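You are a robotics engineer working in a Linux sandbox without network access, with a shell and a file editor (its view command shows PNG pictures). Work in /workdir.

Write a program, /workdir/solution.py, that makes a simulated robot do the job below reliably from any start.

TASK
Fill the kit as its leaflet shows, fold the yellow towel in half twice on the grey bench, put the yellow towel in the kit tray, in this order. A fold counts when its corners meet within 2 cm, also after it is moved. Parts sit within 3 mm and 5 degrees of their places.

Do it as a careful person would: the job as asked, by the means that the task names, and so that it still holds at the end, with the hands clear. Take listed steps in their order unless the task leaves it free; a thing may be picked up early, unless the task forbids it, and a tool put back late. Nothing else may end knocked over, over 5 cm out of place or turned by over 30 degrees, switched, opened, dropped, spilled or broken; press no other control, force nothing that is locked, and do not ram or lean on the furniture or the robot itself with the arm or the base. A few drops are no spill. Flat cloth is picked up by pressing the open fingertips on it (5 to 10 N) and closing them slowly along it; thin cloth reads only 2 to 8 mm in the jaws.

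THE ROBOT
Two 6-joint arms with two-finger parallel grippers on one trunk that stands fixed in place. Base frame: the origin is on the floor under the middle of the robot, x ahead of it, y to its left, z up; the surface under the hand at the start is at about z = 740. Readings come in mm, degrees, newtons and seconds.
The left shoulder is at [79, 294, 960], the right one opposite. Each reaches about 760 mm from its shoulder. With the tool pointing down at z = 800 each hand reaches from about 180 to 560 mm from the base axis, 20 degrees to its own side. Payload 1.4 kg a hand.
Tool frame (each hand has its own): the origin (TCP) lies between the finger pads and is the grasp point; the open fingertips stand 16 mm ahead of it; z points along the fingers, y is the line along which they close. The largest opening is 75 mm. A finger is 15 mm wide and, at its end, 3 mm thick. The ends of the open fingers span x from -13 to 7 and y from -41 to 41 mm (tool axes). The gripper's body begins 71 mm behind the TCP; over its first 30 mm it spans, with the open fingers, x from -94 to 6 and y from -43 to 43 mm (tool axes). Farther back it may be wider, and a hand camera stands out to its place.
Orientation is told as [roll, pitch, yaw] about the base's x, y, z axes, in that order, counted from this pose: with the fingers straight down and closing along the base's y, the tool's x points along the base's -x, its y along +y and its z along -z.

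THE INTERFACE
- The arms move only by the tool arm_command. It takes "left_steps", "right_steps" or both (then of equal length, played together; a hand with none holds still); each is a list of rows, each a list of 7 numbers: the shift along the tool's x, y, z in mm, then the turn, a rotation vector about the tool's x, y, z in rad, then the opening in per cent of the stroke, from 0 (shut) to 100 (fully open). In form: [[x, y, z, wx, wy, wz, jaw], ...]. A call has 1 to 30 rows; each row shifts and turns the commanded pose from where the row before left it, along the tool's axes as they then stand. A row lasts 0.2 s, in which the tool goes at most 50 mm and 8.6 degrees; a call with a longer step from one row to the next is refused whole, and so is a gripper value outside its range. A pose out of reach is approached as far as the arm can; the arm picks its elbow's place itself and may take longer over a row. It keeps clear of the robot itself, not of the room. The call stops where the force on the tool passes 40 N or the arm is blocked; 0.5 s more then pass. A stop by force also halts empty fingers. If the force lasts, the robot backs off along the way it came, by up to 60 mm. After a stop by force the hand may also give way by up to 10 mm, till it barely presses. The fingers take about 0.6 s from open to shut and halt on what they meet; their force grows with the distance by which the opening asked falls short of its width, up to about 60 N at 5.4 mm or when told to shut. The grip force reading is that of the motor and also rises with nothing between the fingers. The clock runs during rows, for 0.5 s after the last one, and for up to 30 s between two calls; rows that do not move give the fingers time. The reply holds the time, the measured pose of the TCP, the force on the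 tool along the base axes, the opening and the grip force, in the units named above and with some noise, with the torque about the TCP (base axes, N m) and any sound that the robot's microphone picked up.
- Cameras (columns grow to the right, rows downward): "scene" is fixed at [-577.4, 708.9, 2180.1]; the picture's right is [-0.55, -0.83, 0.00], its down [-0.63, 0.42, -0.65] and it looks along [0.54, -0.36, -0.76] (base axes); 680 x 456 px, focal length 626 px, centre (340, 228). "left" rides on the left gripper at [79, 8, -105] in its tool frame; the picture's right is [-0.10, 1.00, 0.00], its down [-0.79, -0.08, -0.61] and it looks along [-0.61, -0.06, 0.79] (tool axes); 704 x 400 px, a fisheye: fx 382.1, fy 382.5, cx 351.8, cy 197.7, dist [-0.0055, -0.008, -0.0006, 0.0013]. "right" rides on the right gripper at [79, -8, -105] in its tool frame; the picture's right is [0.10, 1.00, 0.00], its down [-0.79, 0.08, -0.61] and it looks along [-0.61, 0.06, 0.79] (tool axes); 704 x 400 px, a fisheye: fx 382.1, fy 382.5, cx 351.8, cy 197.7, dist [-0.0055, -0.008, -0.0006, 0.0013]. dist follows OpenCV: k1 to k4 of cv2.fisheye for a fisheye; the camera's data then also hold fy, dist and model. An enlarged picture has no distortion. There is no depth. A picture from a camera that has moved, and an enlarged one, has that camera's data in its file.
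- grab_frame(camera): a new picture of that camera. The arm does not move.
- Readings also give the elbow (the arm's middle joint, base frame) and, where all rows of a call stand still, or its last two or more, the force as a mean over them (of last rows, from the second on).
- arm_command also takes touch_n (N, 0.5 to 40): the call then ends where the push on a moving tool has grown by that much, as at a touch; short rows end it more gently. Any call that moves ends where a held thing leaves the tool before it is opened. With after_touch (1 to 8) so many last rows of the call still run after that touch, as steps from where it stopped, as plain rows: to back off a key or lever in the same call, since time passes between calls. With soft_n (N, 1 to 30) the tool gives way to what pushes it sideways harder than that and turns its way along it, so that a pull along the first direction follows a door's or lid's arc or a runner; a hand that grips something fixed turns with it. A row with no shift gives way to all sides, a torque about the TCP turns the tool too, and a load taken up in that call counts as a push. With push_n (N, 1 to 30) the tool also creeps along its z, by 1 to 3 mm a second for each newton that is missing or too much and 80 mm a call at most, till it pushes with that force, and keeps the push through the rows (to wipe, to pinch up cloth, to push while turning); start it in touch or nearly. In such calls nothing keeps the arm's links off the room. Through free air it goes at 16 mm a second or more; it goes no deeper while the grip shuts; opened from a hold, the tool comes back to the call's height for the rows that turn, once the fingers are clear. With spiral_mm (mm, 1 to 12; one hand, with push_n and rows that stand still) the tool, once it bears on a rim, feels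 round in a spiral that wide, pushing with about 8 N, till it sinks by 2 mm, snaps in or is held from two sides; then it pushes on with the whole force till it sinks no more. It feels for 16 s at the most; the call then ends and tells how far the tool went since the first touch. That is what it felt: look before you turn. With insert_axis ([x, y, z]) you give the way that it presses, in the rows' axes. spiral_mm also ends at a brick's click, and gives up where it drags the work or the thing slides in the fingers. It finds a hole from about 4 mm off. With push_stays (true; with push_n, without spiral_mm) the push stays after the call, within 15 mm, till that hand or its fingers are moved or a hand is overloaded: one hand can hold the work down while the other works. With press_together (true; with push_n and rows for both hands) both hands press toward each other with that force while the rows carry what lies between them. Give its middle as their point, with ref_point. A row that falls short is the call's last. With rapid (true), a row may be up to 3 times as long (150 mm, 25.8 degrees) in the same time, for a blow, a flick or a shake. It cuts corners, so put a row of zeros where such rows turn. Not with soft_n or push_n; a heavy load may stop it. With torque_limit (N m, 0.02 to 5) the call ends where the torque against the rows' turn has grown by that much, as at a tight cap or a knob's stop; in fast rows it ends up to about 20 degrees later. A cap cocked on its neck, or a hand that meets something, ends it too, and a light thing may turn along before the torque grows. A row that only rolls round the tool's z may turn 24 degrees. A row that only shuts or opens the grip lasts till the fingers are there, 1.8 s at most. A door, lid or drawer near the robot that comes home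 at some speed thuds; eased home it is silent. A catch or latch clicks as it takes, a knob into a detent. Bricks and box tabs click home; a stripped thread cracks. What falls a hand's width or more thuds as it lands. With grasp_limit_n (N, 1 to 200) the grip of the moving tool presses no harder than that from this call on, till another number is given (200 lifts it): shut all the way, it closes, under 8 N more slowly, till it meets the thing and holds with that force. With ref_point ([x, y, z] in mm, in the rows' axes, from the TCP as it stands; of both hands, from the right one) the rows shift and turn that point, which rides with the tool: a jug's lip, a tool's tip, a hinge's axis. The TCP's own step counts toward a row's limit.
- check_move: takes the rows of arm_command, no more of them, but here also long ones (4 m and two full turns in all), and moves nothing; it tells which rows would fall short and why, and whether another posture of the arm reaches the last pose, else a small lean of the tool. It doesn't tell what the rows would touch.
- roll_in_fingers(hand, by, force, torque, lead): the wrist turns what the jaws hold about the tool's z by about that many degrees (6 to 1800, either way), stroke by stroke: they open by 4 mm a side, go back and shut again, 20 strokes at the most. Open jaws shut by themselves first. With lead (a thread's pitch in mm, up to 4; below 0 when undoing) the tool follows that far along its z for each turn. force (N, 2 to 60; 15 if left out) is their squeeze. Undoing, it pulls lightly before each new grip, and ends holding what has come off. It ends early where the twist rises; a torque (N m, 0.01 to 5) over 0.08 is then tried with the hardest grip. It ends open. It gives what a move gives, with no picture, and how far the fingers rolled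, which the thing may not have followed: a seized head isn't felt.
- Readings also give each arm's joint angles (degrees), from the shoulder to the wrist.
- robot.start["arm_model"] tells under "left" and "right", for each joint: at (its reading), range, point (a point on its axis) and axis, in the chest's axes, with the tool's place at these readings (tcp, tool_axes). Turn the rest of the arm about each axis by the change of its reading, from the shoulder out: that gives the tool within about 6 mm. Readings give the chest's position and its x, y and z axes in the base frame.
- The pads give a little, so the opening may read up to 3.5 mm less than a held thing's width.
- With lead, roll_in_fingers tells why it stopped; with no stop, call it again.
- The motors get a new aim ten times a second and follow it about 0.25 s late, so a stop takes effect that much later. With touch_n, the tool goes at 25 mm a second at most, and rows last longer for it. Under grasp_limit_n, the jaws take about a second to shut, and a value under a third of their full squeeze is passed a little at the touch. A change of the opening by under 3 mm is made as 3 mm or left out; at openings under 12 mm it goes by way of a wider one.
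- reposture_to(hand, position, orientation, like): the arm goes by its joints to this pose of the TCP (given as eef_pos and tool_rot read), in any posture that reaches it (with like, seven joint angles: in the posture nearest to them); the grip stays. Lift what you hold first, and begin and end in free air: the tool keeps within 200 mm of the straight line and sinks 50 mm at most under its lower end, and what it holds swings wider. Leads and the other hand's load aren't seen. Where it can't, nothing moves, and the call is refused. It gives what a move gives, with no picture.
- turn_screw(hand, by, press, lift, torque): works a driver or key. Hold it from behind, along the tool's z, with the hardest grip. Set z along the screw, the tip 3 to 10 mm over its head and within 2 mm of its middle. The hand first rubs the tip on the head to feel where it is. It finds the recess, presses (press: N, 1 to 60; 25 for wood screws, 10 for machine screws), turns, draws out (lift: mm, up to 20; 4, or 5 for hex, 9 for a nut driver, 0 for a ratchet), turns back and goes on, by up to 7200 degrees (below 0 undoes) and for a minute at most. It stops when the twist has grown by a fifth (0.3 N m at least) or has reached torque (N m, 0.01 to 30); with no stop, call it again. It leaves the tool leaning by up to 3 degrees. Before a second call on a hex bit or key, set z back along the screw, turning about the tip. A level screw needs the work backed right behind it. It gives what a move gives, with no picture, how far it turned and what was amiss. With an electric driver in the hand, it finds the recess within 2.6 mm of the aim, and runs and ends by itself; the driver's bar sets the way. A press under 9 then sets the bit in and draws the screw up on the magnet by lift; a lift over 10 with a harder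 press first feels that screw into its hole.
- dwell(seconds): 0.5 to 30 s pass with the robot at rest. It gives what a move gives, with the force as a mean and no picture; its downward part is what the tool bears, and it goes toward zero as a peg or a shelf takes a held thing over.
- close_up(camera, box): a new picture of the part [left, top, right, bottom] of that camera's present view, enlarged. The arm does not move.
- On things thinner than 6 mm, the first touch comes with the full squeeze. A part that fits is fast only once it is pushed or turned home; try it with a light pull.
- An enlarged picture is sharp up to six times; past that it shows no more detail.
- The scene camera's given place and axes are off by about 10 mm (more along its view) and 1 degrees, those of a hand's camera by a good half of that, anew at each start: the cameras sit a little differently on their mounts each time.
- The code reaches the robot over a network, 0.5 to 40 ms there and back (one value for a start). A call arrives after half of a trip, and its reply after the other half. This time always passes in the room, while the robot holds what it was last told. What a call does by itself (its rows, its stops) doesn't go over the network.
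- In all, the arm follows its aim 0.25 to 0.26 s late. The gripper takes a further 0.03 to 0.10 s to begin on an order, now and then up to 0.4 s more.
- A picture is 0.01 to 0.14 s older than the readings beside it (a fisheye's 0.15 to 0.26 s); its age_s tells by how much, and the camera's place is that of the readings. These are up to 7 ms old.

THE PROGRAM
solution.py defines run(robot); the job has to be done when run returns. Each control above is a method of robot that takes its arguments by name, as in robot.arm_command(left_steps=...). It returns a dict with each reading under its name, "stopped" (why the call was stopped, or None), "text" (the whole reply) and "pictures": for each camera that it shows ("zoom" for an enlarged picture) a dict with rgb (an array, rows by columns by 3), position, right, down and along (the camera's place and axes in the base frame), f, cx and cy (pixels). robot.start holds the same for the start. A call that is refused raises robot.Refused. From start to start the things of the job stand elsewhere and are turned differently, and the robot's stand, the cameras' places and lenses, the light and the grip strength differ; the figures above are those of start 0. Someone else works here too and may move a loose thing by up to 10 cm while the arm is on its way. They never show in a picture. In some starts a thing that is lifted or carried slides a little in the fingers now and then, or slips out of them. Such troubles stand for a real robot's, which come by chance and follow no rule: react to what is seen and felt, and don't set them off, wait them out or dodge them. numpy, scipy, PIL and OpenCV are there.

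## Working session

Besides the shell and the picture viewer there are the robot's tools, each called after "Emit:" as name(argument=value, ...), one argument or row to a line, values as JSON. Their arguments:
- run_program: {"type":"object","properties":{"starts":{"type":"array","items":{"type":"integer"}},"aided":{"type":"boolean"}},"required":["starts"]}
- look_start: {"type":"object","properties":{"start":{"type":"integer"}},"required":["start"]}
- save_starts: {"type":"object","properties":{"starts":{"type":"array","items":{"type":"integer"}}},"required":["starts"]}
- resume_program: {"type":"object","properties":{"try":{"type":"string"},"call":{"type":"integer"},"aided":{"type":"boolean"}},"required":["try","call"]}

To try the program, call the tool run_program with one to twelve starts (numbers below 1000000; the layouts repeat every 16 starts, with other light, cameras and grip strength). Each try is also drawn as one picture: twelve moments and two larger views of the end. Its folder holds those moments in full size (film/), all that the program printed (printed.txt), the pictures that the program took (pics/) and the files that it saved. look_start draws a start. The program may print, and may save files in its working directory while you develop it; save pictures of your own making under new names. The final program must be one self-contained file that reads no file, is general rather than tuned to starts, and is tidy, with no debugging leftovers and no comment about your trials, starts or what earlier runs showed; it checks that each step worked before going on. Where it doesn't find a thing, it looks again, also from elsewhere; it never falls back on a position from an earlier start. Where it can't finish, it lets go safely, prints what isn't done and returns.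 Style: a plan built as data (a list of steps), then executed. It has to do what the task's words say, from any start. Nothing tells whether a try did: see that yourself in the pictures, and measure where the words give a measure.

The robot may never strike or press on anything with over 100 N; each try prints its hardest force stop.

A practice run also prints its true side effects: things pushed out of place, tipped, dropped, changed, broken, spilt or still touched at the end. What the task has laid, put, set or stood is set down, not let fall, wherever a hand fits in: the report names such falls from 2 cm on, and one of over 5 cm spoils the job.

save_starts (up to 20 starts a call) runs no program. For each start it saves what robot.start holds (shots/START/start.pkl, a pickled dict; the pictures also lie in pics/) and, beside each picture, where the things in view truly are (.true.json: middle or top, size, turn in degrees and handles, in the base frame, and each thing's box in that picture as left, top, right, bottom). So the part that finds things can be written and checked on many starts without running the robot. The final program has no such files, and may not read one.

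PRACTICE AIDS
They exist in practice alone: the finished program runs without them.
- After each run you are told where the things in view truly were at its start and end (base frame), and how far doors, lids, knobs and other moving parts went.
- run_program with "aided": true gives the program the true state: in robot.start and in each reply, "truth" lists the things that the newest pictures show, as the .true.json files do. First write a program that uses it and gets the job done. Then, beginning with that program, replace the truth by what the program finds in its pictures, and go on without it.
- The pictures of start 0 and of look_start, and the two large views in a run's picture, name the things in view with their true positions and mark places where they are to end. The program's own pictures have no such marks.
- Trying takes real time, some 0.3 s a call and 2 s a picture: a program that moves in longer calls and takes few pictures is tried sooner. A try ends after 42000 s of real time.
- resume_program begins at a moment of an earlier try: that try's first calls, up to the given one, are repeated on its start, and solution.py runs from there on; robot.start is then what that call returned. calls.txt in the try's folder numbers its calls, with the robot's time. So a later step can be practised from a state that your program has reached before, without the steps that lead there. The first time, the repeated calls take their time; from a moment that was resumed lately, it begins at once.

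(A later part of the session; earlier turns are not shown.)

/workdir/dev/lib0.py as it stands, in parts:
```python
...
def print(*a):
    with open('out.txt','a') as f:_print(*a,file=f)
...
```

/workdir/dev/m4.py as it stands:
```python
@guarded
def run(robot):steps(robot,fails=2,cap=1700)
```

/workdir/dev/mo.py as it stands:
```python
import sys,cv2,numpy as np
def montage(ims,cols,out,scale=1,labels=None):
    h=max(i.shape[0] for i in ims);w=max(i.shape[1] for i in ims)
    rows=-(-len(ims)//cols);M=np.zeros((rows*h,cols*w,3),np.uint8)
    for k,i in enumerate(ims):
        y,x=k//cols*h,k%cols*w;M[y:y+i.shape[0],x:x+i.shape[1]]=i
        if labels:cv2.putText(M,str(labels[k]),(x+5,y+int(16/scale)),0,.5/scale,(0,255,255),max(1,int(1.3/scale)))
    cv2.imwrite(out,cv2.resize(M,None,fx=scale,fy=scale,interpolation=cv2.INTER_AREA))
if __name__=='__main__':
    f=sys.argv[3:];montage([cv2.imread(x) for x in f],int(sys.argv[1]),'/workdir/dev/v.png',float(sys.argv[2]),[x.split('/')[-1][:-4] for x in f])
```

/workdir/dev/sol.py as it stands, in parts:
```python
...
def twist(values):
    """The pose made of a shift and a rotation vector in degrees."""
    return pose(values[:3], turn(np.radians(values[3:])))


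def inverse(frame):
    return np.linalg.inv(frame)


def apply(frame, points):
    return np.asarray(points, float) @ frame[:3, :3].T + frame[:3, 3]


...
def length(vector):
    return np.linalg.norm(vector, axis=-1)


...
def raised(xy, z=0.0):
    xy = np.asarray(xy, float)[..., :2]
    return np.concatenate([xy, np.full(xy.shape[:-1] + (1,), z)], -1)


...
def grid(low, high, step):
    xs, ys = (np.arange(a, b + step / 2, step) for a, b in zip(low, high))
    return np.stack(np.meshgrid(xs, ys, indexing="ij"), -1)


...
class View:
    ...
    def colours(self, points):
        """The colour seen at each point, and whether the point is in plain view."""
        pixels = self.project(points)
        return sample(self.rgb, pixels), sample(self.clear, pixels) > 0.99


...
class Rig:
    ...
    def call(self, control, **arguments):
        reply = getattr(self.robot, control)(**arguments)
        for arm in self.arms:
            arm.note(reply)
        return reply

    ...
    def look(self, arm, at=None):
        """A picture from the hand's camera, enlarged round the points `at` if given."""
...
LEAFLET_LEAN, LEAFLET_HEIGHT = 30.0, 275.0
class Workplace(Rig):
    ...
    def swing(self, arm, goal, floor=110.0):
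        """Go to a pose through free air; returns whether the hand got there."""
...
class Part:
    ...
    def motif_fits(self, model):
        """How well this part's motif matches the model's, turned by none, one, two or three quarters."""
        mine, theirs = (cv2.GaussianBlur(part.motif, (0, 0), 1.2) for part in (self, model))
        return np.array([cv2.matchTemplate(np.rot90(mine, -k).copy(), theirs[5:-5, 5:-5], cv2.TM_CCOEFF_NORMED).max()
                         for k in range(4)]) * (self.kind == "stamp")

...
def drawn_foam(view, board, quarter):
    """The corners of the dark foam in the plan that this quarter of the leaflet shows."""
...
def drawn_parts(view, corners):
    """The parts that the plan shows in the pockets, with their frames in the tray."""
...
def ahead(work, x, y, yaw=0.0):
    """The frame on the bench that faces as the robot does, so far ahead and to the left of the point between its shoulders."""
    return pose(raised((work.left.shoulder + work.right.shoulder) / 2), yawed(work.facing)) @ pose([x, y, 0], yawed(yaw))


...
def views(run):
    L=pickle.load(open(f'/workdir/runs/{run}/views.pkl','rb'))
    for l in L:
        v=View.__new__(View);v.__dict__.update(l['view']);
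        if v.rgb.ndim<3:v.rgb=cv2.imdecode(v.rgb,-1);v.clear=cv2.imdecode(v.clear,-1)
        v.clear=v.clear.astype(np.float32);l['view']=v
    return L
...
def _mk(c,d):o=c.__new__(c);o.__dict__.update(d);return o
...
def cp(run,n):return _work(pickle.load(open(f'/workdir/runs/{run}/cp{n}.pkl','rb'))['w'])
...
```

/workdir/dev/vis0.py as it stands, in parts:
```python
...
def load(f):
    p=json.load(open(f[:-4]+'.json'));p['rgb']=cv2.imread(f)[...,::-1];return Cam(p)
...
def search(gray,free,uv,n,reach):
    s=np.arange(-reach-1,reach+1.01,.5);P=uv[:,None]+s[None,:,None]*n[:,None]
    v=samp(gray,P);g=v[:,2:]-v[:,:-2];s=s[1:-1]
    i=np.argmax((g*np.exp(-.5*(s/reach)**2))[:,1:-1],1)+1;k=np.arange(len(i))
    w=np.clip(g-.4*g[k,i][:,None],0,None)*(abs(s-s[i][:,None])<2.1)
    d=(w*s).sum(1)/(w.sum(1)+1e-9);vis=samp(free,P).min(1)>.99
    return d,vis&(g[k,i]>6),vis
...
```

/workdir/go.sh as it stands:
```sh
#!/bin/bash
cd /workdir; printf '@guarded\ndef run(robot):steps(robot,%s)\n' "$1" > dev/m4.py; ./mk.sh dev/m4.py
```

View /workdir/dev/v.png

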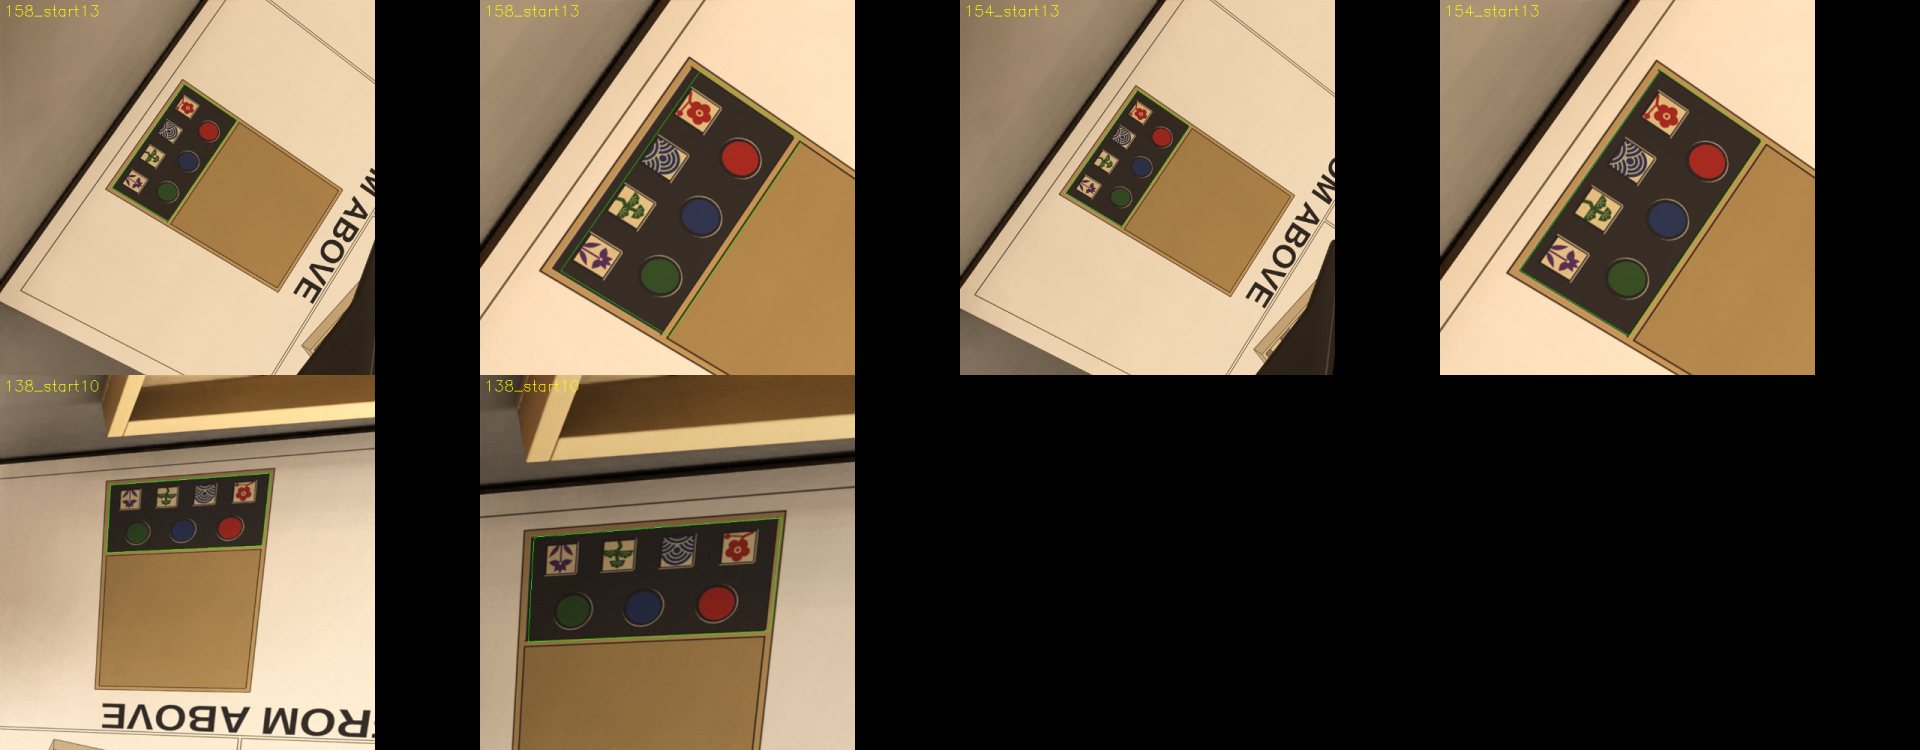

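```bash
cd /workdir && ./ed <<'EOF'
F('e').rep('''0.4 * np.percentile(colours[..., 1], 90))''','''0.4 * np.percentile(view.rgb[..., 1], 90))''').rep('''        corners = drawn_foam(work.look(arm, marks), board, quarter)
        if corners is None:
            continue
        view = work.look(arm, corners + 0.3 * (corners - corners.mean(0)))
''','''        corners = drawn_foam(work.look(arm, marks), board, quarter)
        if corners is not None:
            view = work.look(arm, corners + 0.3 * (corners - corners.mean(0)))
            corners = drawn_foam(view, board, quarter)
        if corners is None:
            continue
''')
F('c').rep('''            self.swing(arm, tools[best])
        return seen[best]''','''            self.swing(arm, tools[best])
            self.call("dwell", seconds=0.5)
        return seen[best]''')
EOF
./go.sh 'fails=2'; cd dev; cat > w4.py <<'EOF'
import os,re
exec(open('sol.py').read())
for r in sorted(os.listdir('../runs')):
    if not re.search('^158|^138_start10',r):continue
    w=cp(r,[int(l.split(':')[0]) for l in open(f'../runs/{r}/out.txt') if 'CP next 6' in l][0]);V=pickle.load(open(f'../runs/{r}/views.pkl','rb'))
    l=[v for v in V if v['view']['fisheye'] is None][1];v=_mk(View,l['view']);v.rgb=cv2.imdecode(v.rgb,-1);v.clear=cv2.imdecode(v.clear,-1).astype(np.float32)
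    foot,hw=w.leaflet;board = foot @ twist([0, 0, 0, 0, LEAFLET_LEAN - 90, 0]);quarter = np.array([[6, 30 - hw], [130, -25]])
    c=drawn_foam(v,board,quarter);O=drawn_parts(v,c)
    print(r,length(c-np.roll(c,1,0))[:2],[np.sort(100*w.parts[a].motif_fits(b)).round()[:1:-1] for a,b in zip(w.orders,O) if a.kind=='stamp'])
EOF
python3 w4.py; cat > w5.py <<'EOF'
import sys,os
exec(open('sol.py').read())
from mo import montage
# rectified towel states: regex, cols, scale, [slice]
ims=[];lab=[];cols=int(sys.argv[2])
for r in sorted(os.listdir('../runs')):
    if not re.search(sys.argv[1],r):continue
    T=open(f'../runs/{r}/out.txt').read().split('\n');K=[(int(l.split(':')[0]),int(l.split()[3])) for l in T if 'CP next' in l]
    w=cp(r,K[-1][0]);A=ahead(w,0,0);cells=apply(A,raised(grid([130,-230],[640,400],1.5),3.))[::-1,::-1];G=[];g=[]
    for v in views(r):
        if v['tag']=='towel':
            g.append(v)
            if 'shape' in v:
                k=[k for n,k in K if n<v['n']][-1]
                if k in eval(os.environ.get('K','(10,11)')):G.append((g,k))
                g=[]
    px=lambda p:np.int32((np.array([640,400])-apply(inverse(A),raised(p))[...,:2])[...,::-1]/1.5+.5)
    for g,k in G[eval('slice(%s)'%sys.argv[4]) if len(sys.argv)>4 else slice(None)]:
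        im=np.zeros(cells.shape,np.uint8);l=g[-1]
        for v in g[::-1]:c,s=v['view'].colours(cells);im[s]=c[...,::-1][s]
        cv2.polylines(im,[px(l['shape'])],True,(255,0,0),1)
        if 'yellow towel' in l['truth']:
            for p in apply(l['T0'],l['truth']['yellow towel']['own_corners']):cv2.circle(im,tuple(px(p).tolist()),5,(0,200,0) if p[2]<2.5 else (255,0,255),2)
        for t in T:
            if t.startswith(f"{l['n']}: pair") or t.startswith(f"{l['n']+1}: pair"):
                for p in np.array(re.search(r'\[(.*?)\]',t)[1].split(),float).reshape(2,2):cv2.drawMarker(im,tuple(px(p).tolist()),(0,0,0),cv2.MARKER_CROSS,14,2)
        ims.append(im);lab.append(f"s{r[9:]} {l['n']} k{k}")
    while len(ims)%cols:ims.append(0*ims[0]);lab.append('')
montage(ims,cols,'v.png',float(sys.argv[3]),lab)
EOF
python3 w5.py '^158_start(0|15|4|1)$' 8 0.58 1,9
```

```text
138_start10 [69.7 33.3] [array([96., 81.], dtype=float32), array([71., 44.], dtype=float32), array([96., 67.], dtype=float32), array([96., 39.], dtype=float32)]
158_start0 [68.9 32.6] [array([95., 81.], dtype=float32), array([73., 47.], dtype=float32), array([93., 66.], dtype=float32), array([95., 38.], dtype=float32)]
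158_start1 [68.9 32.6] [array([98., 80.], dtype=float32), array([89., 43.], dtype=float32), array([96., 62.], dtype=float32), array([96., 35.], dtype=float32)]
158_start10 [69.6 33.3] [array([96., 80.], dtype=float32), array([87., 52.], dtype=float32), array([96., 66.], dtype=float32), array([97., 37.], dtype=float32)]
158_start11 [68.5 32.5] [array([98., 80.], dtype=float32), array([84., 42.], dtype=float32), array([96., 64.], dtype=float32), array([98., 37.], dtype=float32)]
158_start12 [69.  32.5] [array([94., 80.], dtype=float32), array([76., 28.], dtype=float32), array([97., 63.], dtype=float32), array([97., 41.], dtype=float32)]
158_start13 [69.8 33. ] [array([94., 80.], dtype=float32), array([92., 51.], dtype=float32), array([94., 65.], dtype=float32), array([97., 37.], dtype=float32)]
158_start14 [67.  31.7] [array([95., 80.], dtype=float32), array([61., 42.], dtype=float32), array([96., 62.], dtype=float32), array([97., 37.], dtype=float32)]
158_start15 [68.4 32.3] [array([94., 80.], dtype=float32), array([70., 41.], dtype=float32), array([93., 66.], dtype=float32), array([97., 43.], dtype=float32)]
158_start3 [69.2 32.7] [array([94., 81.], dtype=float32), array([78., 30.], dtype=float32), array([95., 68.], dtype=float32), array([96., 31.], dtype=float32)]
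158_start4 [69.4 32.8] [array([94., 81.], dtype=float32), array([81., 50.], dtype=float32), array([97., 66.], dtype=float32), array([96., 33.], dtype=float32)]
158_start6 [68.5 32.5] [array([96., 79.], dtype=float32), array([77., 50.], dtype=float32), array([95., 64.], dtype=float32), array([96., 35.], dtype=float32)]
158_start7 [68.7 32.5] [array([96., 80.], dtype=float32), array([81., 53.], dtype=float32), array([97., 65.], dtype=float32), array([97., 41.], dtype=float32)]
```

View /workdir/dev/v.png

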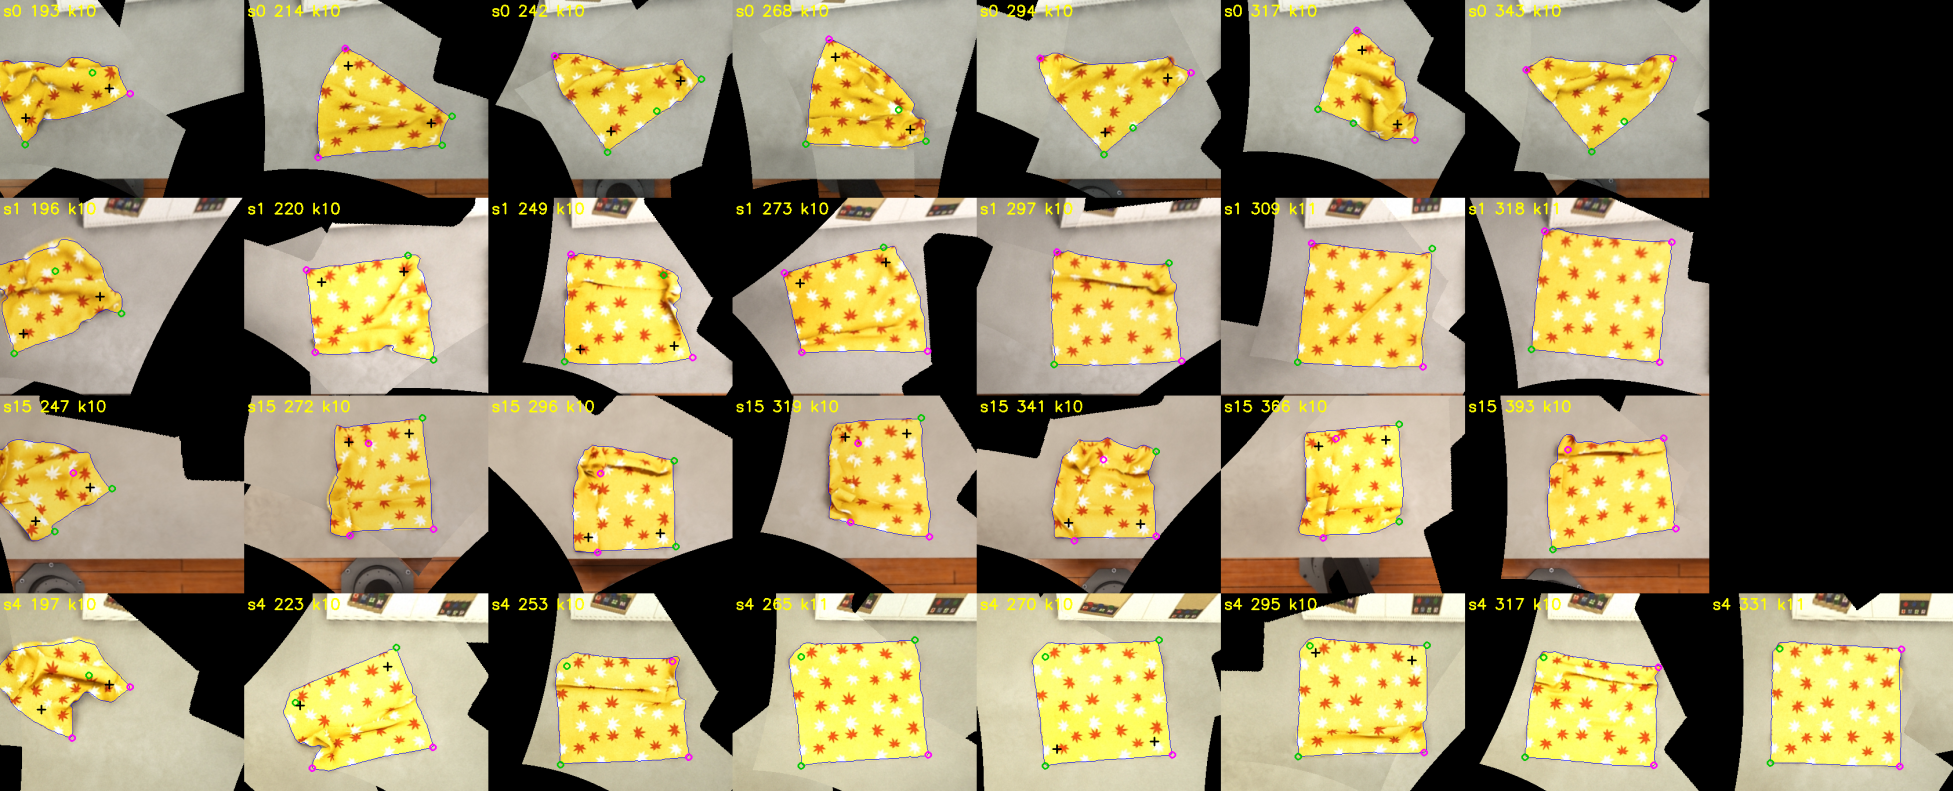

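```bash
cd /workdir; wc -l src/*.py; cat go.sh mk.sh; cat src/a_base.py
```

```text
   496 src/a_base.py
   158 src/b_tray.py
   218 src/c_cell.py
   281 src/d_parts.py
    83 src/e_leaflet.py
   301 src/f_kit.py
   185 src/g_towel.py
   292 src/h_cloth.py
   271 src/i_fold.py
   101 src/j_plan.py
  2386 total
#!/bin/bash
cd /workdir; printf '@guarded\ndef run(robot):steps(robot,%s)\n' "$1" > dev/m4.py; ./mk.sh dev/m4.py
#!/bin/bash
cd /workdir; cat src/[a-y]_*.py dev/dbg.py "$@" > solution.py; python3 -m py_compile solution.py; cat src/[a-y]_*.py > dev/sol.py; cat >> dev/sol.py <<'F'

import pickle
np.set_printoptions(precision=1,suppress=True,linewidth=200)
VIEWS=[{}]
def log(*a):print(*a)
def views(run):
    L=pickle.load(open(f'/workdir/runs/{run}/views.pkl','rb'))
    for l in L:
        v=View.__new__(View);v.__dict__.update(l['view']);
        if v.rgb.ndim<3:v.rgb=cv2.imdecode(v.rgb,-1);v.clear=cv2.imdecode(v.clear,-1)
        v.clear=v.clear.astype(np.float32);l['view']=v
    return L
def TT(truth):
    t=truth['kit tray'];return inverse(pose([*t['centre'][:2],740],yawed(t['yaw']+90)))
def _mk(c,d):o=c.__new__(c);o.__dict__.update(d);return o
def _work(d):
    w=_mk(Workplace,d);w.left,w.right=w.arms=[_mk(Arm,{**a,'lens':_mk(View,a['lens'])}) for a in d['arms']];w.orders=[_mk(Part,o) for o in d['orders']]
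    w.parts={w.orders[i]:_mk(Part,p) for i,p in d['parts'].items()};w.filled={w.orders[i] for i in d['filled']};w.towel=d['towel'] and _mk(Shape,d['towel']);return w
def cp(run,n):return _work(pickle.load(open(f'/workdir/runs/{run}/cp{n}.pkl','rb'))['w'])
def say(*a):pass
F
echo "def rel(*a):return ''" >> dev/sol.py
grep '^def told' dev/dbg.py >> dev/sol.py
"""Fill the printing kit, fold the yellow towel twice and lay it in the kit tray.

Lengths are in mm. Places are given in the bench frame: its origin lies on the bench under the
middle of the tray as first found, x points to the tray's empty bay, y to the left and z up.
"""
import copy
import itertools
import re
from collections import Counter
from dataclasses import dataclass
from typing import Callable

import cv2
import numpy as np
from scipy import ndimage
from scipy.optimize import least_squares, linear_sum_assignment
from scipy.spatial.transform import Rotation

HANDS = ("left", "right")
BENCH_HEIGHT = 740.0
STROKE = 75.0
FINGERTIP = 16.0
LONGEST_ROW = (49.0, 8.4)
UP = np.array([0.0, 0.0, 1.0])
FINGERS_DOWN = np.diag([-1.0, 1.0, -1.0])


class Failure(Exception):
    """A step that could not be done."""


# ---------------------------------------------------------------- geometry

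def turn(vector):
    return Rotation.from_rotvec(vector).as_matrix()


def turn_vector(matrix):
    return Rotation.from_matrix(matrix).as_rotvec()


def yawed(degrees):
    return turn(np.radians(degrees) * UP)


def pose(position, axes=np.eye(3)):
    result = np.zeros(np.broadcast_shapes(np.shape(position)[:-1], axes.shape[:-2]) + (4, 4))
    result[..., :3, :3], result[..., :3, 3], result[..., 3, 3] = axes, position, 1
    return result


def twist(values):
    """The pose made of a shift and a rotation vector in degrees."""
    return pose(values[:3], turn(np.radians(values[3:])))


def inverse(frame):
    return np.linalg.inv(frame)


def apply(frame, points):
    return np.asarray(points, float) @ frame[:3, :3].T + frame[:3, 3]


def apply_each(frames, points):
    return points @ np.swapaxes(frames[..., :3, :3], -1, -2) + frames[..., None, :3, 3]


def shifted(frame, shift):
    return pose(shift) @ frame


def at_height(frame, z):
    return shifted(frame, (z - frame[2, 3]) * UP)


def blend(first, second, share):
    axes = first[:3, :3] @ turn(share * turn_vector(first[:3, :3].T @ second[:3, :3]))
    return pose(first[:3, 3] + share * (second[:3, 3] - first[:3, 3]), axes)


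def gap(first, second):
    """Distance and angle (degrees) between two poses."""
    step = inverse(first) @ second
    return length(step[:3, 3]), np.degrees(length(turn_vector(step[:3, :3])))


def length(vector):
    return np.linalg.norm(vector, axis=-1)


def unit(vector):
    return vector / (length(vector)[..., None] + 1e-12)


def outside(*excesses):
    """Distance from a box, given how far a point lies beyond each pair of its faces."""
    excess = np.stack(np.broadcast_arrays(*excesses), -1)
    return length(np.maximum(excess, 0)) + np.minimum(excess.max(-1), 0)


def left_of(vector):
    return np.stack([-vector[..., 1], vector[..., 0]], -1)


def heading(vector):
    return np.degrees(np.arctan2(vector[..., 1], vector[..., 0]))


def toward(degrees):
    return np.stack([np.cos(np.radians(degrees)), np.sin(np.radians(degrees))], -1)


def wrapped(degrees, period=360):
    return (degrees + period / 2) % period - period / 2


def raised(xy, z=0.0):
    xy = np.asarray(xy, float)[..., :2]
    return np.concatenate([xy, np.full(xy.shape[:-1] + (1,), z)], -1)


def levelled(frame):
    """The frame as it would stand upright on the bench."""
    return pose(raised(frame[:3, 3]), yawed(heading(frame[:3, 0])))


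def grid(low, high, step):
    xs, ys = (np.arange(a, b + step / 2, step) for a, b in zip(low, high))
    return np.stack(np.meshgrid(xs, ys, indexing="ij"), -1)


def hand_axes(yaw, lean=0.0, roll=0.0):
    """Fingers down, closing across `yaw`; they lean toward `yaw` and roll toward its left."""
    angles = np.stack(np.broadcast_arrays(yaw, roll, np.negative(lean)), -1)
    return Rotation.from_euler("ZXY", angles, degrees=True).as_matrix() @ FINGERS_DOWN


# ---------------------------------------------------------------- cameras

def sample(image, pixels):
    pixels = np.asarray(pixels, np.float32)
    rows = pixels.reshape(-1, 1, 2) if pixels.ndim == 2 else pixels
    values = cv2.remap(image, rows[..., 0], rows[..., 1], cv2.INTER_LINEAR)
    return values[:, 0] if pixels.ndim == 2 else values


def gripper_hulls(opening, back=58):
    """Corner points of both fingers and of their rail, in the tool frame."""
    inner = opening / 2
    finger = np.array([[7, inner, 16], [7, inner + 3, 16], [-13, inner, 16], [-13, inner + 3, 16],
                       [7, inner, -52], [7, inner + 28, -52], [-back, inner, -52], [-back, inner + 28, -52]])
    half = max(inner + 28, 45)
    rail = np.array(list(itertools.product((7, -94), np.linspace(-half, half, 5), (-56, -100))))
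    return [finger, finger * [1, -1, 1], rail]


class View:
    """A picture with its lens and its camera's pose."""

    def __init__(self, picture, frame=None):
        axes = np.array([picture["right"], picture["down"], picture["along"]]).T
        self.read_frame = pose(picture["position"], turn(turn_vector(axes)))
        self.frame = self.read_frame if frame is None else frame
        self.rgb = np.asarray(picture["rgb"], np.uint8)
        self.size = np.array(self.rgb.shape[1::-1])
        self.focal = np.array([picture["f"], picture.get("fy", picture["f"])])
        self.centre = np.array([picture["cx"], picture["cy"]]) - 0.5
        self.fisheye = np.r_[picture["dist"][::-1], 1] if picture.get("model") == "fisheye" else None
        self.clear = np.ones(self.rgb.shape[:2], np.float32)

    @property
    def eye(self):
        return self.frame[:3, 3]

    def pixels(self, local):
        """Pixels of points given in the camera's own axes."""
        if self.fisheye is None:
            return local[..., :2] / np.maximum(local[..., 2:], 1.0) * self.focal + self.centre
        angle = np.arctan2(length(local[..., :2]), local[..., 2])[..., None]
        return unit(local[..., :2]) * angle * np.polyval(self.fisheye, angle ** 2) * self.focal + self.centre

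    def project(self, points):
        return self.pixels(apply(inverse(self.frame), points))

    def rays(self, pixels):
        flat = (np.asarray(pixels, float) - self.centre) / self.focal
        radius = length(flat)[..., None]
        angle = np.arctan(radius)
        for _ in range(0 if self.fisheye is None else 6):
            angle = radius / np.polyval(self.fisheye, angle ** 2)
        return np.concatenate([unit(flat) * np.sin(angle), np.cos(angle)], -1) @ self.frame[:3, :3].T

    def onto(self, pixels, z):
        rays = self.rays(pixels)
        return self.eye + rays * (z - self.eye[2]) / np.minimum(rays[..., 2:], -1e-3)

    def hide(self, points, margin):
        """Mark the outline of these points as hidden."""
        hull = cv2.convexHull(np.clip(self.project(points), -9000, 9000).astype(np.int32))
        cv2.fillConvexPoly(self.clear, hull, 0)
        cv2.polylines(self.clear, [hull], True, 0, max(1, int(2 * margin)))

    def colours(self, points):
        """The colour seen at each point, and whether the point is in plain view."""
        pixels = self.project(points)
        return sample(self.rgb, pixels), sample(self.clear, pixels) > 0.99


# ---------------------------------------------------------------- arms

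class Arm:
    """Kinematics of one arm, with the errors of its readings as learnt from its camera.

    Angles are those of the six moving joints in radians, counted from a straight, level arm.
    """

    JOINTS = [0, 1, 3, 4, 5, 6]
    # Expected size of the errors: stand (mm, degrees), joints 2 to 6, camera mount, sag.
    ERROR_SIZE = np.array([60, 60, 4, 0.5, 0.5, 10, 0.5, 0.7, 3, 3, 3, 6, 6, 6, 0.5, 0.5, 0.5,
                           0.4, 0.4, 0.4, 0.3])
    USUAL_SAG = np.array([0.4, -0.2, 0.9, 0.4])
    STIFFNESS = np.array([80, 80, 80, 10, 10, 10]) * 1000.0
    FRICTION = np.radians([0.15, 0.4, 0.35, 0.28, 0.1, 0.2])
    # Balls (tool frame x, y, z, radius) that the robot keeps off its own body.
    GUARD = np.array([[x, side * y, z, radius] for side in (-1, 1) for x, y, z, radius in (
        (-9, 3, 4, 32), (-80, 27, -65, 27), (-5, 35, -58, 21), (-94, 18, -97, 8),
        (91, 9, -127, 12), (-45, 0, -168, 35))])
    # Radii of the same balls, of the wrist's two motors and of the arm behind them, that the two arms keep apart.
    BALL_RADII = np.array([15, 9, 9, 12, 17, 43] * 2 + [55, 53] + [40] * 4 + [55] * 3)

    def __init__(self, hand, start):
        model = start["arm_model"][hand]
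        chest = np.array(start["chest position"])
        points = np.array(model["point"])[self.JOINTS] + chest
        tool = pose(model["tcp"] + chest, turn(turn_vector(np.array(model["tool_axes"]).T)))
        wrist = points[5] + tool[:3, 2] * ((points[4] - points[5]) @ tool[:3, 2])
        self.hand = hand
        self.pivot = raised(points[0], points[1][2])
        self.links = length(np.diff([self.pivot, *points[1:4], wrist], axis=0))
        self.wrist = apply(inverse(tool), wrist)
        mirrored = -np.sign(model["axis"][0][2])
        travel = np.radians(np.array(model["range"]).T - model["at"])[:, self.JOINTS]
        self.limits = self.inverse_kinematics(tool) + np.sort(travel * [mirrored, 1, 1, 1, mirrored, mirrored], 0)
        self.lens = View(start["pictures"][hand])
        self.jaw = STROKE
        self.note(start)
        self.forget_command()
        self.read_mount = inverse(self.read_tool) @ self.lens.read_frame
        self.rough_stand = pose(-BENCH_HEIGHT * UP)
        self.set_errors(np.zeros(len(self.ERROR_SIZE)))
        self.calibrated = False

    def note(self, reply):
        if self.hand + "_eef_pos" in reply:
            axes = Rotation.from_euler("xyz", reply[self.hand + "_tool_rot"], degrees=True).as_matrix()
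            self.read_tool = pose(reply[self.hand + "_eef_pos"], axes @ FINGERS_DOWN)
            self.width, self.squeeze = reply[self.hand + "_width"], reply[self.hand + "_grip_force"]

    def forget_command(self):
        self.command, self.lead = self.read_tool, np.zeros(6)

    def rows_through(self, tools, openings):
        """Command rows through these poses, one each; every joint is led by as much as friction holds it back."""
        commands, last = [self.command], self.inverse_kinematics(self.command) - self.lead
        for angles in self.allowed(self.angles_for(np.array(tools))):
            self.lead, last = np.clip(self.lead + 4 * (angles - last), -self.FRICTION, self.FRICTION), angles
            command = self.forward_kinematics(angles + self.lead)
            commands.append(blend(commands[-1], command, 1 / max(1, *np.divide(gap(commands[-1], command), LONGEST_ROW))))
        self.command = commands[-1]
        steps = inverse(commands[:-1]) @ commands[1:]
        jaws = np.broadcast_to(openings, len(tools)) * 100 / STROKE
        rows = np.c_[steps[:, :3, 3], turn_vector(steps[:, :3, :3]), np.clip(jaws, 0, 100)]
        return np.where(abs(rows) < 1e-8, 0, rows)

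    def set_errors(self, errors):
        self.errors = errors
        self.stand = self.rough_stand @ pose(self.pivot) @ twist(errors[:6]) @ pose(-self.pivot)
        self.offsets = np.radians(np.r_[0, errors[6:11]])
        self.mount = self.read_mount @ twist(errors[11:17])
        self.sag = np.radians(self.USUAL_SAG + errors[17:])

    def inverse_kinematics(self, tool):
        wrist = tool[..., :3, :3] @ self.wrist + tool[..., :3, 3] - self.pivot
        azimuth = np.arctan2(wrist[..., 1], wrist[..., 0])
        axes = turn(-azimuth[..., None] * UP) @ tool[..., :3, :3] @ FINGERS_DOWN
        pitch = np.arctan2(axes[..., 0, 2], axes[..., 2, 2]) + np.pi / 2
        offset, upper, fore, hand = self.links
        out = length(wrist[..., :2]) - offset - hand * np.cos(pitch)
        down = -wrist[..., 2] - hand * np.sin(pitch)
        elbow = np.arccos(np.clip((out ** 2 + down ** 2 - upper ** 2 - fore ** 2) / (2 * upper * fore), -1, 1))
        shoulder = np.arctan2(down, out) - np.arctan2(fore * np.sin(elbow), upper + fore * np.cos(elbow))
        return np.stack([-azimuth, shoulder, elbow, pitch - shoulder - elbow,
                         -np.arcsin(np.clip(axes[..., 1, 2], -1, 1)),
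                         np.arctan2(axes[..., 1, 0], axes[..., 1, 1])], -1)

    def forward_kinematics(self, angles):
        slopes = np.cumsum(angles[..., 1:4], -1)
        out, down = self.links[0] + np.cos(slopes) @ self.links[1:], np.sin(slopes) @ self.links[1:]
        wrist = np.stack([out * np.cos(angles[..., 0]), -out * np.sin(angles[..., 0]), -down], -1)
        hand = Rotation.from_euler("YXZ", np.concatenate([slopes[..., 2:] - np.pi / 2, angles[..., 4:]], -1))
        axes = turn(-angles[..., :1] * UP) @ hand.as_matrix() @ FINGERS_DOWN
        return pose(self.pivot + wrist - axes @ self.wrist, axes)

    def deviation(self, angles):
        """True joint angles less the read ones."""
        levers = np.cos(np.cumsum(angles[..., 1:4], -1))
        side, pitch = angles[..., 4], angles[..., 1:4].sum(-1)
        loads = np.stack([levers @ [1, 0.7, 0.3] - 1, levers[..., 1:] @ [1, 0.4] - 1,
                          levers[..., 2] * (0.4 + 0.6 * np.cos(side)), -np.sin(side) * np.sin(pitch)], -1)
        result = np.zeros_like(angles) + self.offsets
        result[..., 1:5] += self.sag * loads
        return result

    def true_pose(self, read_tool):
        angles = self.inverse_kinematics(read_tool)
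        return self.stand @ self.forward_kinematics(angles + self.deviation(angles))

    def angles_for(self, tool):
        """The joint readings at which the tool truly has this pose."""
        angles = self.inverse_kinematics(inverse(self.stand) @ tool)
        return angles - self.deviation(angles - self.deviation(angles))

    def allowed(self, angles):
        """The nearest angles that keep off the joints' ends and off a stretched elbow."""
        return np.clip(angles, self.limits[0] + np.radians([1, 1, 22, 1, 1, 1]), self.limits[1] - np.radians(1))

    def slack(self, tool):
        """Degrees left to the nearest joint limit or to a stretched elbow; negative out of reach."""
        angles = self.angles_for(np.asarray(tool))
        room = np.minimum(angles - self.limits[0], self.limits[1] - angles).min(-1)
        return np.degrees(np.minimum(room, angles[..., 2] - np.radians(16)))

    def body_room(self, tool):
        """Distance of the hand from the robot's own platform, shoulders and mast."""
        x, y, z = np.moveaxis(apply_each(inverse(self.stand) @ tool, self.GUARD[:, :3]), -1, 0)
        platform = outside(x - 158, abs(y) - 432, abs(z - 828) - 33)
        shoulders = outside(np.hypot(x - 60, abs(y) - 300) - 55, abs(z - 920) - 60)
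        return (np.min([platform, shoulders, np.hypot(x, y) - 60], 0) - self.GUARD[:, 3]).min(-1)

    def balls(self, tools):
        """The middles of the balls that cover the hand and the arm, for each tool pose."""
        angles = self.angles_for(tools)
        slopes = np.cumsum(angles[:, 1:4], -1)
        slopes = np.c_[slopes, slopes[:, 2] - np.pi / 2]
        stations = np.subtract.outer([4, 2.15, 1.8, 1.6, 1.4, 1.2, 1, 0.75, 0.5], np.arange(4))
        links = (np.r_[self.links[1:], 64] * np.clip(stations, 0, 1)).T
        out, down = self.links[0] + np.cos(slopes) @ links, np.sin(slopes) @ links
        forearm = np.stack([out * np.cos(angles[:, :1]), -out * np.sin(angles[:, :1]), -down], -1)
        return np.concatenate([apply_each(tools, self.GUARD[:, :3]), apply(self.stand, self.pivot + forearm)], 1)

    def preloaded(self, tool, force):
        """The pose to aim at so that the fingertips, held at `tool`, exert this force."""
        angles = self.angles_for(tool)
        tips = self.true_pose(self.forward_kinematics(angles + 1e-4 * np.eye(7, 6))) @ [0, 0, FINGERTIP, 1]
        torques = (tips[:6, :3] - tips[6, :3]) @ force / 1e-4
        return self.true_pose(self.forward_kinematics(angles + torques / self.STIFFNESS))

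    @property
    def tool(self):
        return self.true_pose(self.read_tool)

    @property
    def aim(self):
        """Where the tool was last sent."""
        return self.true_pose(self.forward_kinematics(self.inverse_kinematics(self.command) - self.lead))

    @property
    def shoulder(self):
        return apply(self.stand, self.pivot)

    def bearing(self, point):
        return heading(np.asarray(point)[..., :2] - self.shoulder[:2])

    def outline(self, opening):
        """Points on the outside of the hand and its camera, in the tool frame."""
        camera = self.mount[:3, 3] + np.array(list(itertools.product((-18, 22), (-20, 20), (-24, 8))))
        wrist = self.wrist + np.array(list(itertools.product((-55, 55), (-55, 55), (0,))))
        return np.vstack(gripper_hulls(opening) + [camera, wrist])

    def joint_path(self, tools):
        """Poses a row apart that lead through these poses with the joints turning evenly."""
        corners = self.allowed(self.angles_for(np.array(tools)))
        angles = np.vstack([np.linspace(*ends, 200) for ends in zip(corners, corners[1:])])
        fine = self.true_pose(self.forward_kinematics(angles))
        steps = inverse(fine[:-1]) @ fine[1:]
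        effort = np.cumsum(np.maximum(length(steps[:, :3, 3]) / 38, length(turn_vector(steps[:, :3, :3])) / 0.11))
        return fine[1:][np.searchsorted(effort, np.linspace(0, effort[-1], int(effort[-1]) + 2)[1:])]

    def calibrate(self, sightings):
        """Fit the errors to pairs of read and true camera poses; returns each pair's misfit."""
        read, true = (np.array(frames) for frames in zip(*sightings))
        if len(sightings) == 1:
            self.rough_stand = levelled(true[0]) @ inverse(levelled(read[0])) @ pose(-BENCH_HEIGHT * UP)
        ahead = pose([0, 0, 220])

        def misfits(errors):
            self.set_errors(errors)
            off = inverse(true @ ahead) @ self.true_pose(read @ inverse(self.read_mount)) @ self.mount @ ahead
            return np.c_[off[:, :3, 3] / 0.5, np.degrees(turn_vector(off[:, :3, :3])) / 0.15]

        def residuals(errors):
            return np.r_[misfits(errors).ravel(), errors / self.ERROR_SIZE]

        best = least_squares(residuals, self.errors, x_scale=self.ERROR_SIZE, method="lm", ftol=1e-4)
        return np.sqrt(np.mean(misfits(best.x) ** 2, 1))


def arms_apart(first, second):
    """The room between two arms, each given with its tool poses, for every pair of poses."""
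    ones, others = (arm.balls(tools) for arm, tools in (first, second))
    distances = length(ones[:, None, :, None] - others[:, None])
    return (distances - np.add.outer(Arm.BALL_RADII, Arm.BALL_RADII)).min((2, 3))


class Rig:
    """Moves the arms and takes pictures, all in the bench frame."""

    def __init__(self, robot):
        self.robot = robot
        self.left, self.right = self.arms = [Arm(hand, robot.start) for hand in HANDS]

    def other(self, arm):
        return self.right if arm is self.left else self.left

    def call(self, control, **arguments):
        reply = getattr(self.robot, control)(**arguments)
        for arm in self.arms:
            arm.note(reply)
        return reply

    def play(self, rows, **options):
        """Send rows for one or both arms; returns why they were stopped, if they were."""
        steps = {arm.hand + "_steps": values.tolist() for arm, values in rows.items()}
        reply = self.call("arm_command", **steps, **options)
        for arm, values in rows.items():
            arm.jaw = values[-1, 6] * STROKE / 100
        for arm in self.arms:
            if reply["stopped"] or re.search(f"{arm.hand} hand.*out of reach", reply["text"]):
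                arm.forget_command()
        return reply["stopped"]

    def follow(self, paths, openings=None, **options):
        """Take each arm through its poses, a row each; cloth that brushes off the fingers does not end the move."""
        done, count = 0, max(map(len, paths.values()))
        jaws = openings or {arm: [arm.jaw] * count for arm in paths}
        while done < count:
            part = slice(done, done + 30)
            stopped = self.play({arm: arm.rows_through(paths[arm][part], jaws[arm][part]) for arm in paths}, **options)
            loss = re.search(r"row (\d+).*left the tool", stopped or "")
            if stopped and not loss:
                return
            done += max(int(loss[1]) - 1, 1) if loss else 30

    def move(self, paths, step=39.0, rest=0, **options):
        """Take each arm in straight lines through its poses, the arms keeping time."""
        corners = {arm: [arm.aim, *path] for arm, path in paths.items()}
        fine = {arm: [] for arm in paths}
        for k in range(max(map(len, paths.values()))):
            spans = np.array([gap(*path[k:k + 2]) for path in corners.values()])
            count = max(1, int(np.ceil((spans / [step, 6.5]).max())))
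            for arm, path in corners.items():
                fine[arm] += [blend(*path[k:k + 2], (i + 1) / count) for i in range(count)]
        self.follow({arm: path + path[-1:] * rest for arm, path in fine.items()}, **options)

    def settle(self, goals, tolerance=1.5, tries=3):
        """Make up for what friction leaves undone."""
        for _ in range(tries):
            misses = {arm: (goal - arm.tool)[:3, 3] for arm, goal in goals.items()}
            SETTLE.append(round(float(max(map(length, misses.values()))), 1))
            if max(map(length, misses.values())) <= tolerance:
                return
            self.move({arm: [shifted(arm.aim, 0.7 * miss)] for arm, miss in misses.items()}, step=3, rest=1)

    def set_jaws(self, openings, **options):
        self.play({arm: np.array([[0] * 6 + [100 * openings[arm] / STROKE]] * 2) for arm in openings}, **options)

    def bear_down(self, arms, newtons):
        """Press on what the hands touch with this force."""
        self.move({arm: [arm.preloaded(arm.tool, -newtons * UP)] for arm in arms}, step=6, rest=1)

    def look(self, arm, at=None):
        """A picture from the hand's camera, enlarged round the points `at` if given."""
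        if at is None:
            picture = self.call("grab_frame", camera=arm.hand)["pictures"][arm.hand]
        else:
            pixels = arm.lens.pixels(apply(inverse(arm.tool @ arm.mount), at))
            low = np.clip(pixels.min(0), 0, arm.lens.size - 40)
            high = np.clip(pixels.max(0), low + 40, arm.lens.size)
            box = [int(value) for value in (*low, *high)]
            picture = self.call("close_up", camera=arm.hand, box=box)["pictures"]["zoom"]
        view = View(picture)
        view.frame = arm.tool @ arm.mount @ inverse(arm.read_tool @ arm.read_mount) @ view.read_frame
        for hull in gripper_hulls(arm.width):
            view.hide(apply(arm.tool, hull), view.focal[0] * (0.02 if arm.calibrated else 0.06))
        return view
```

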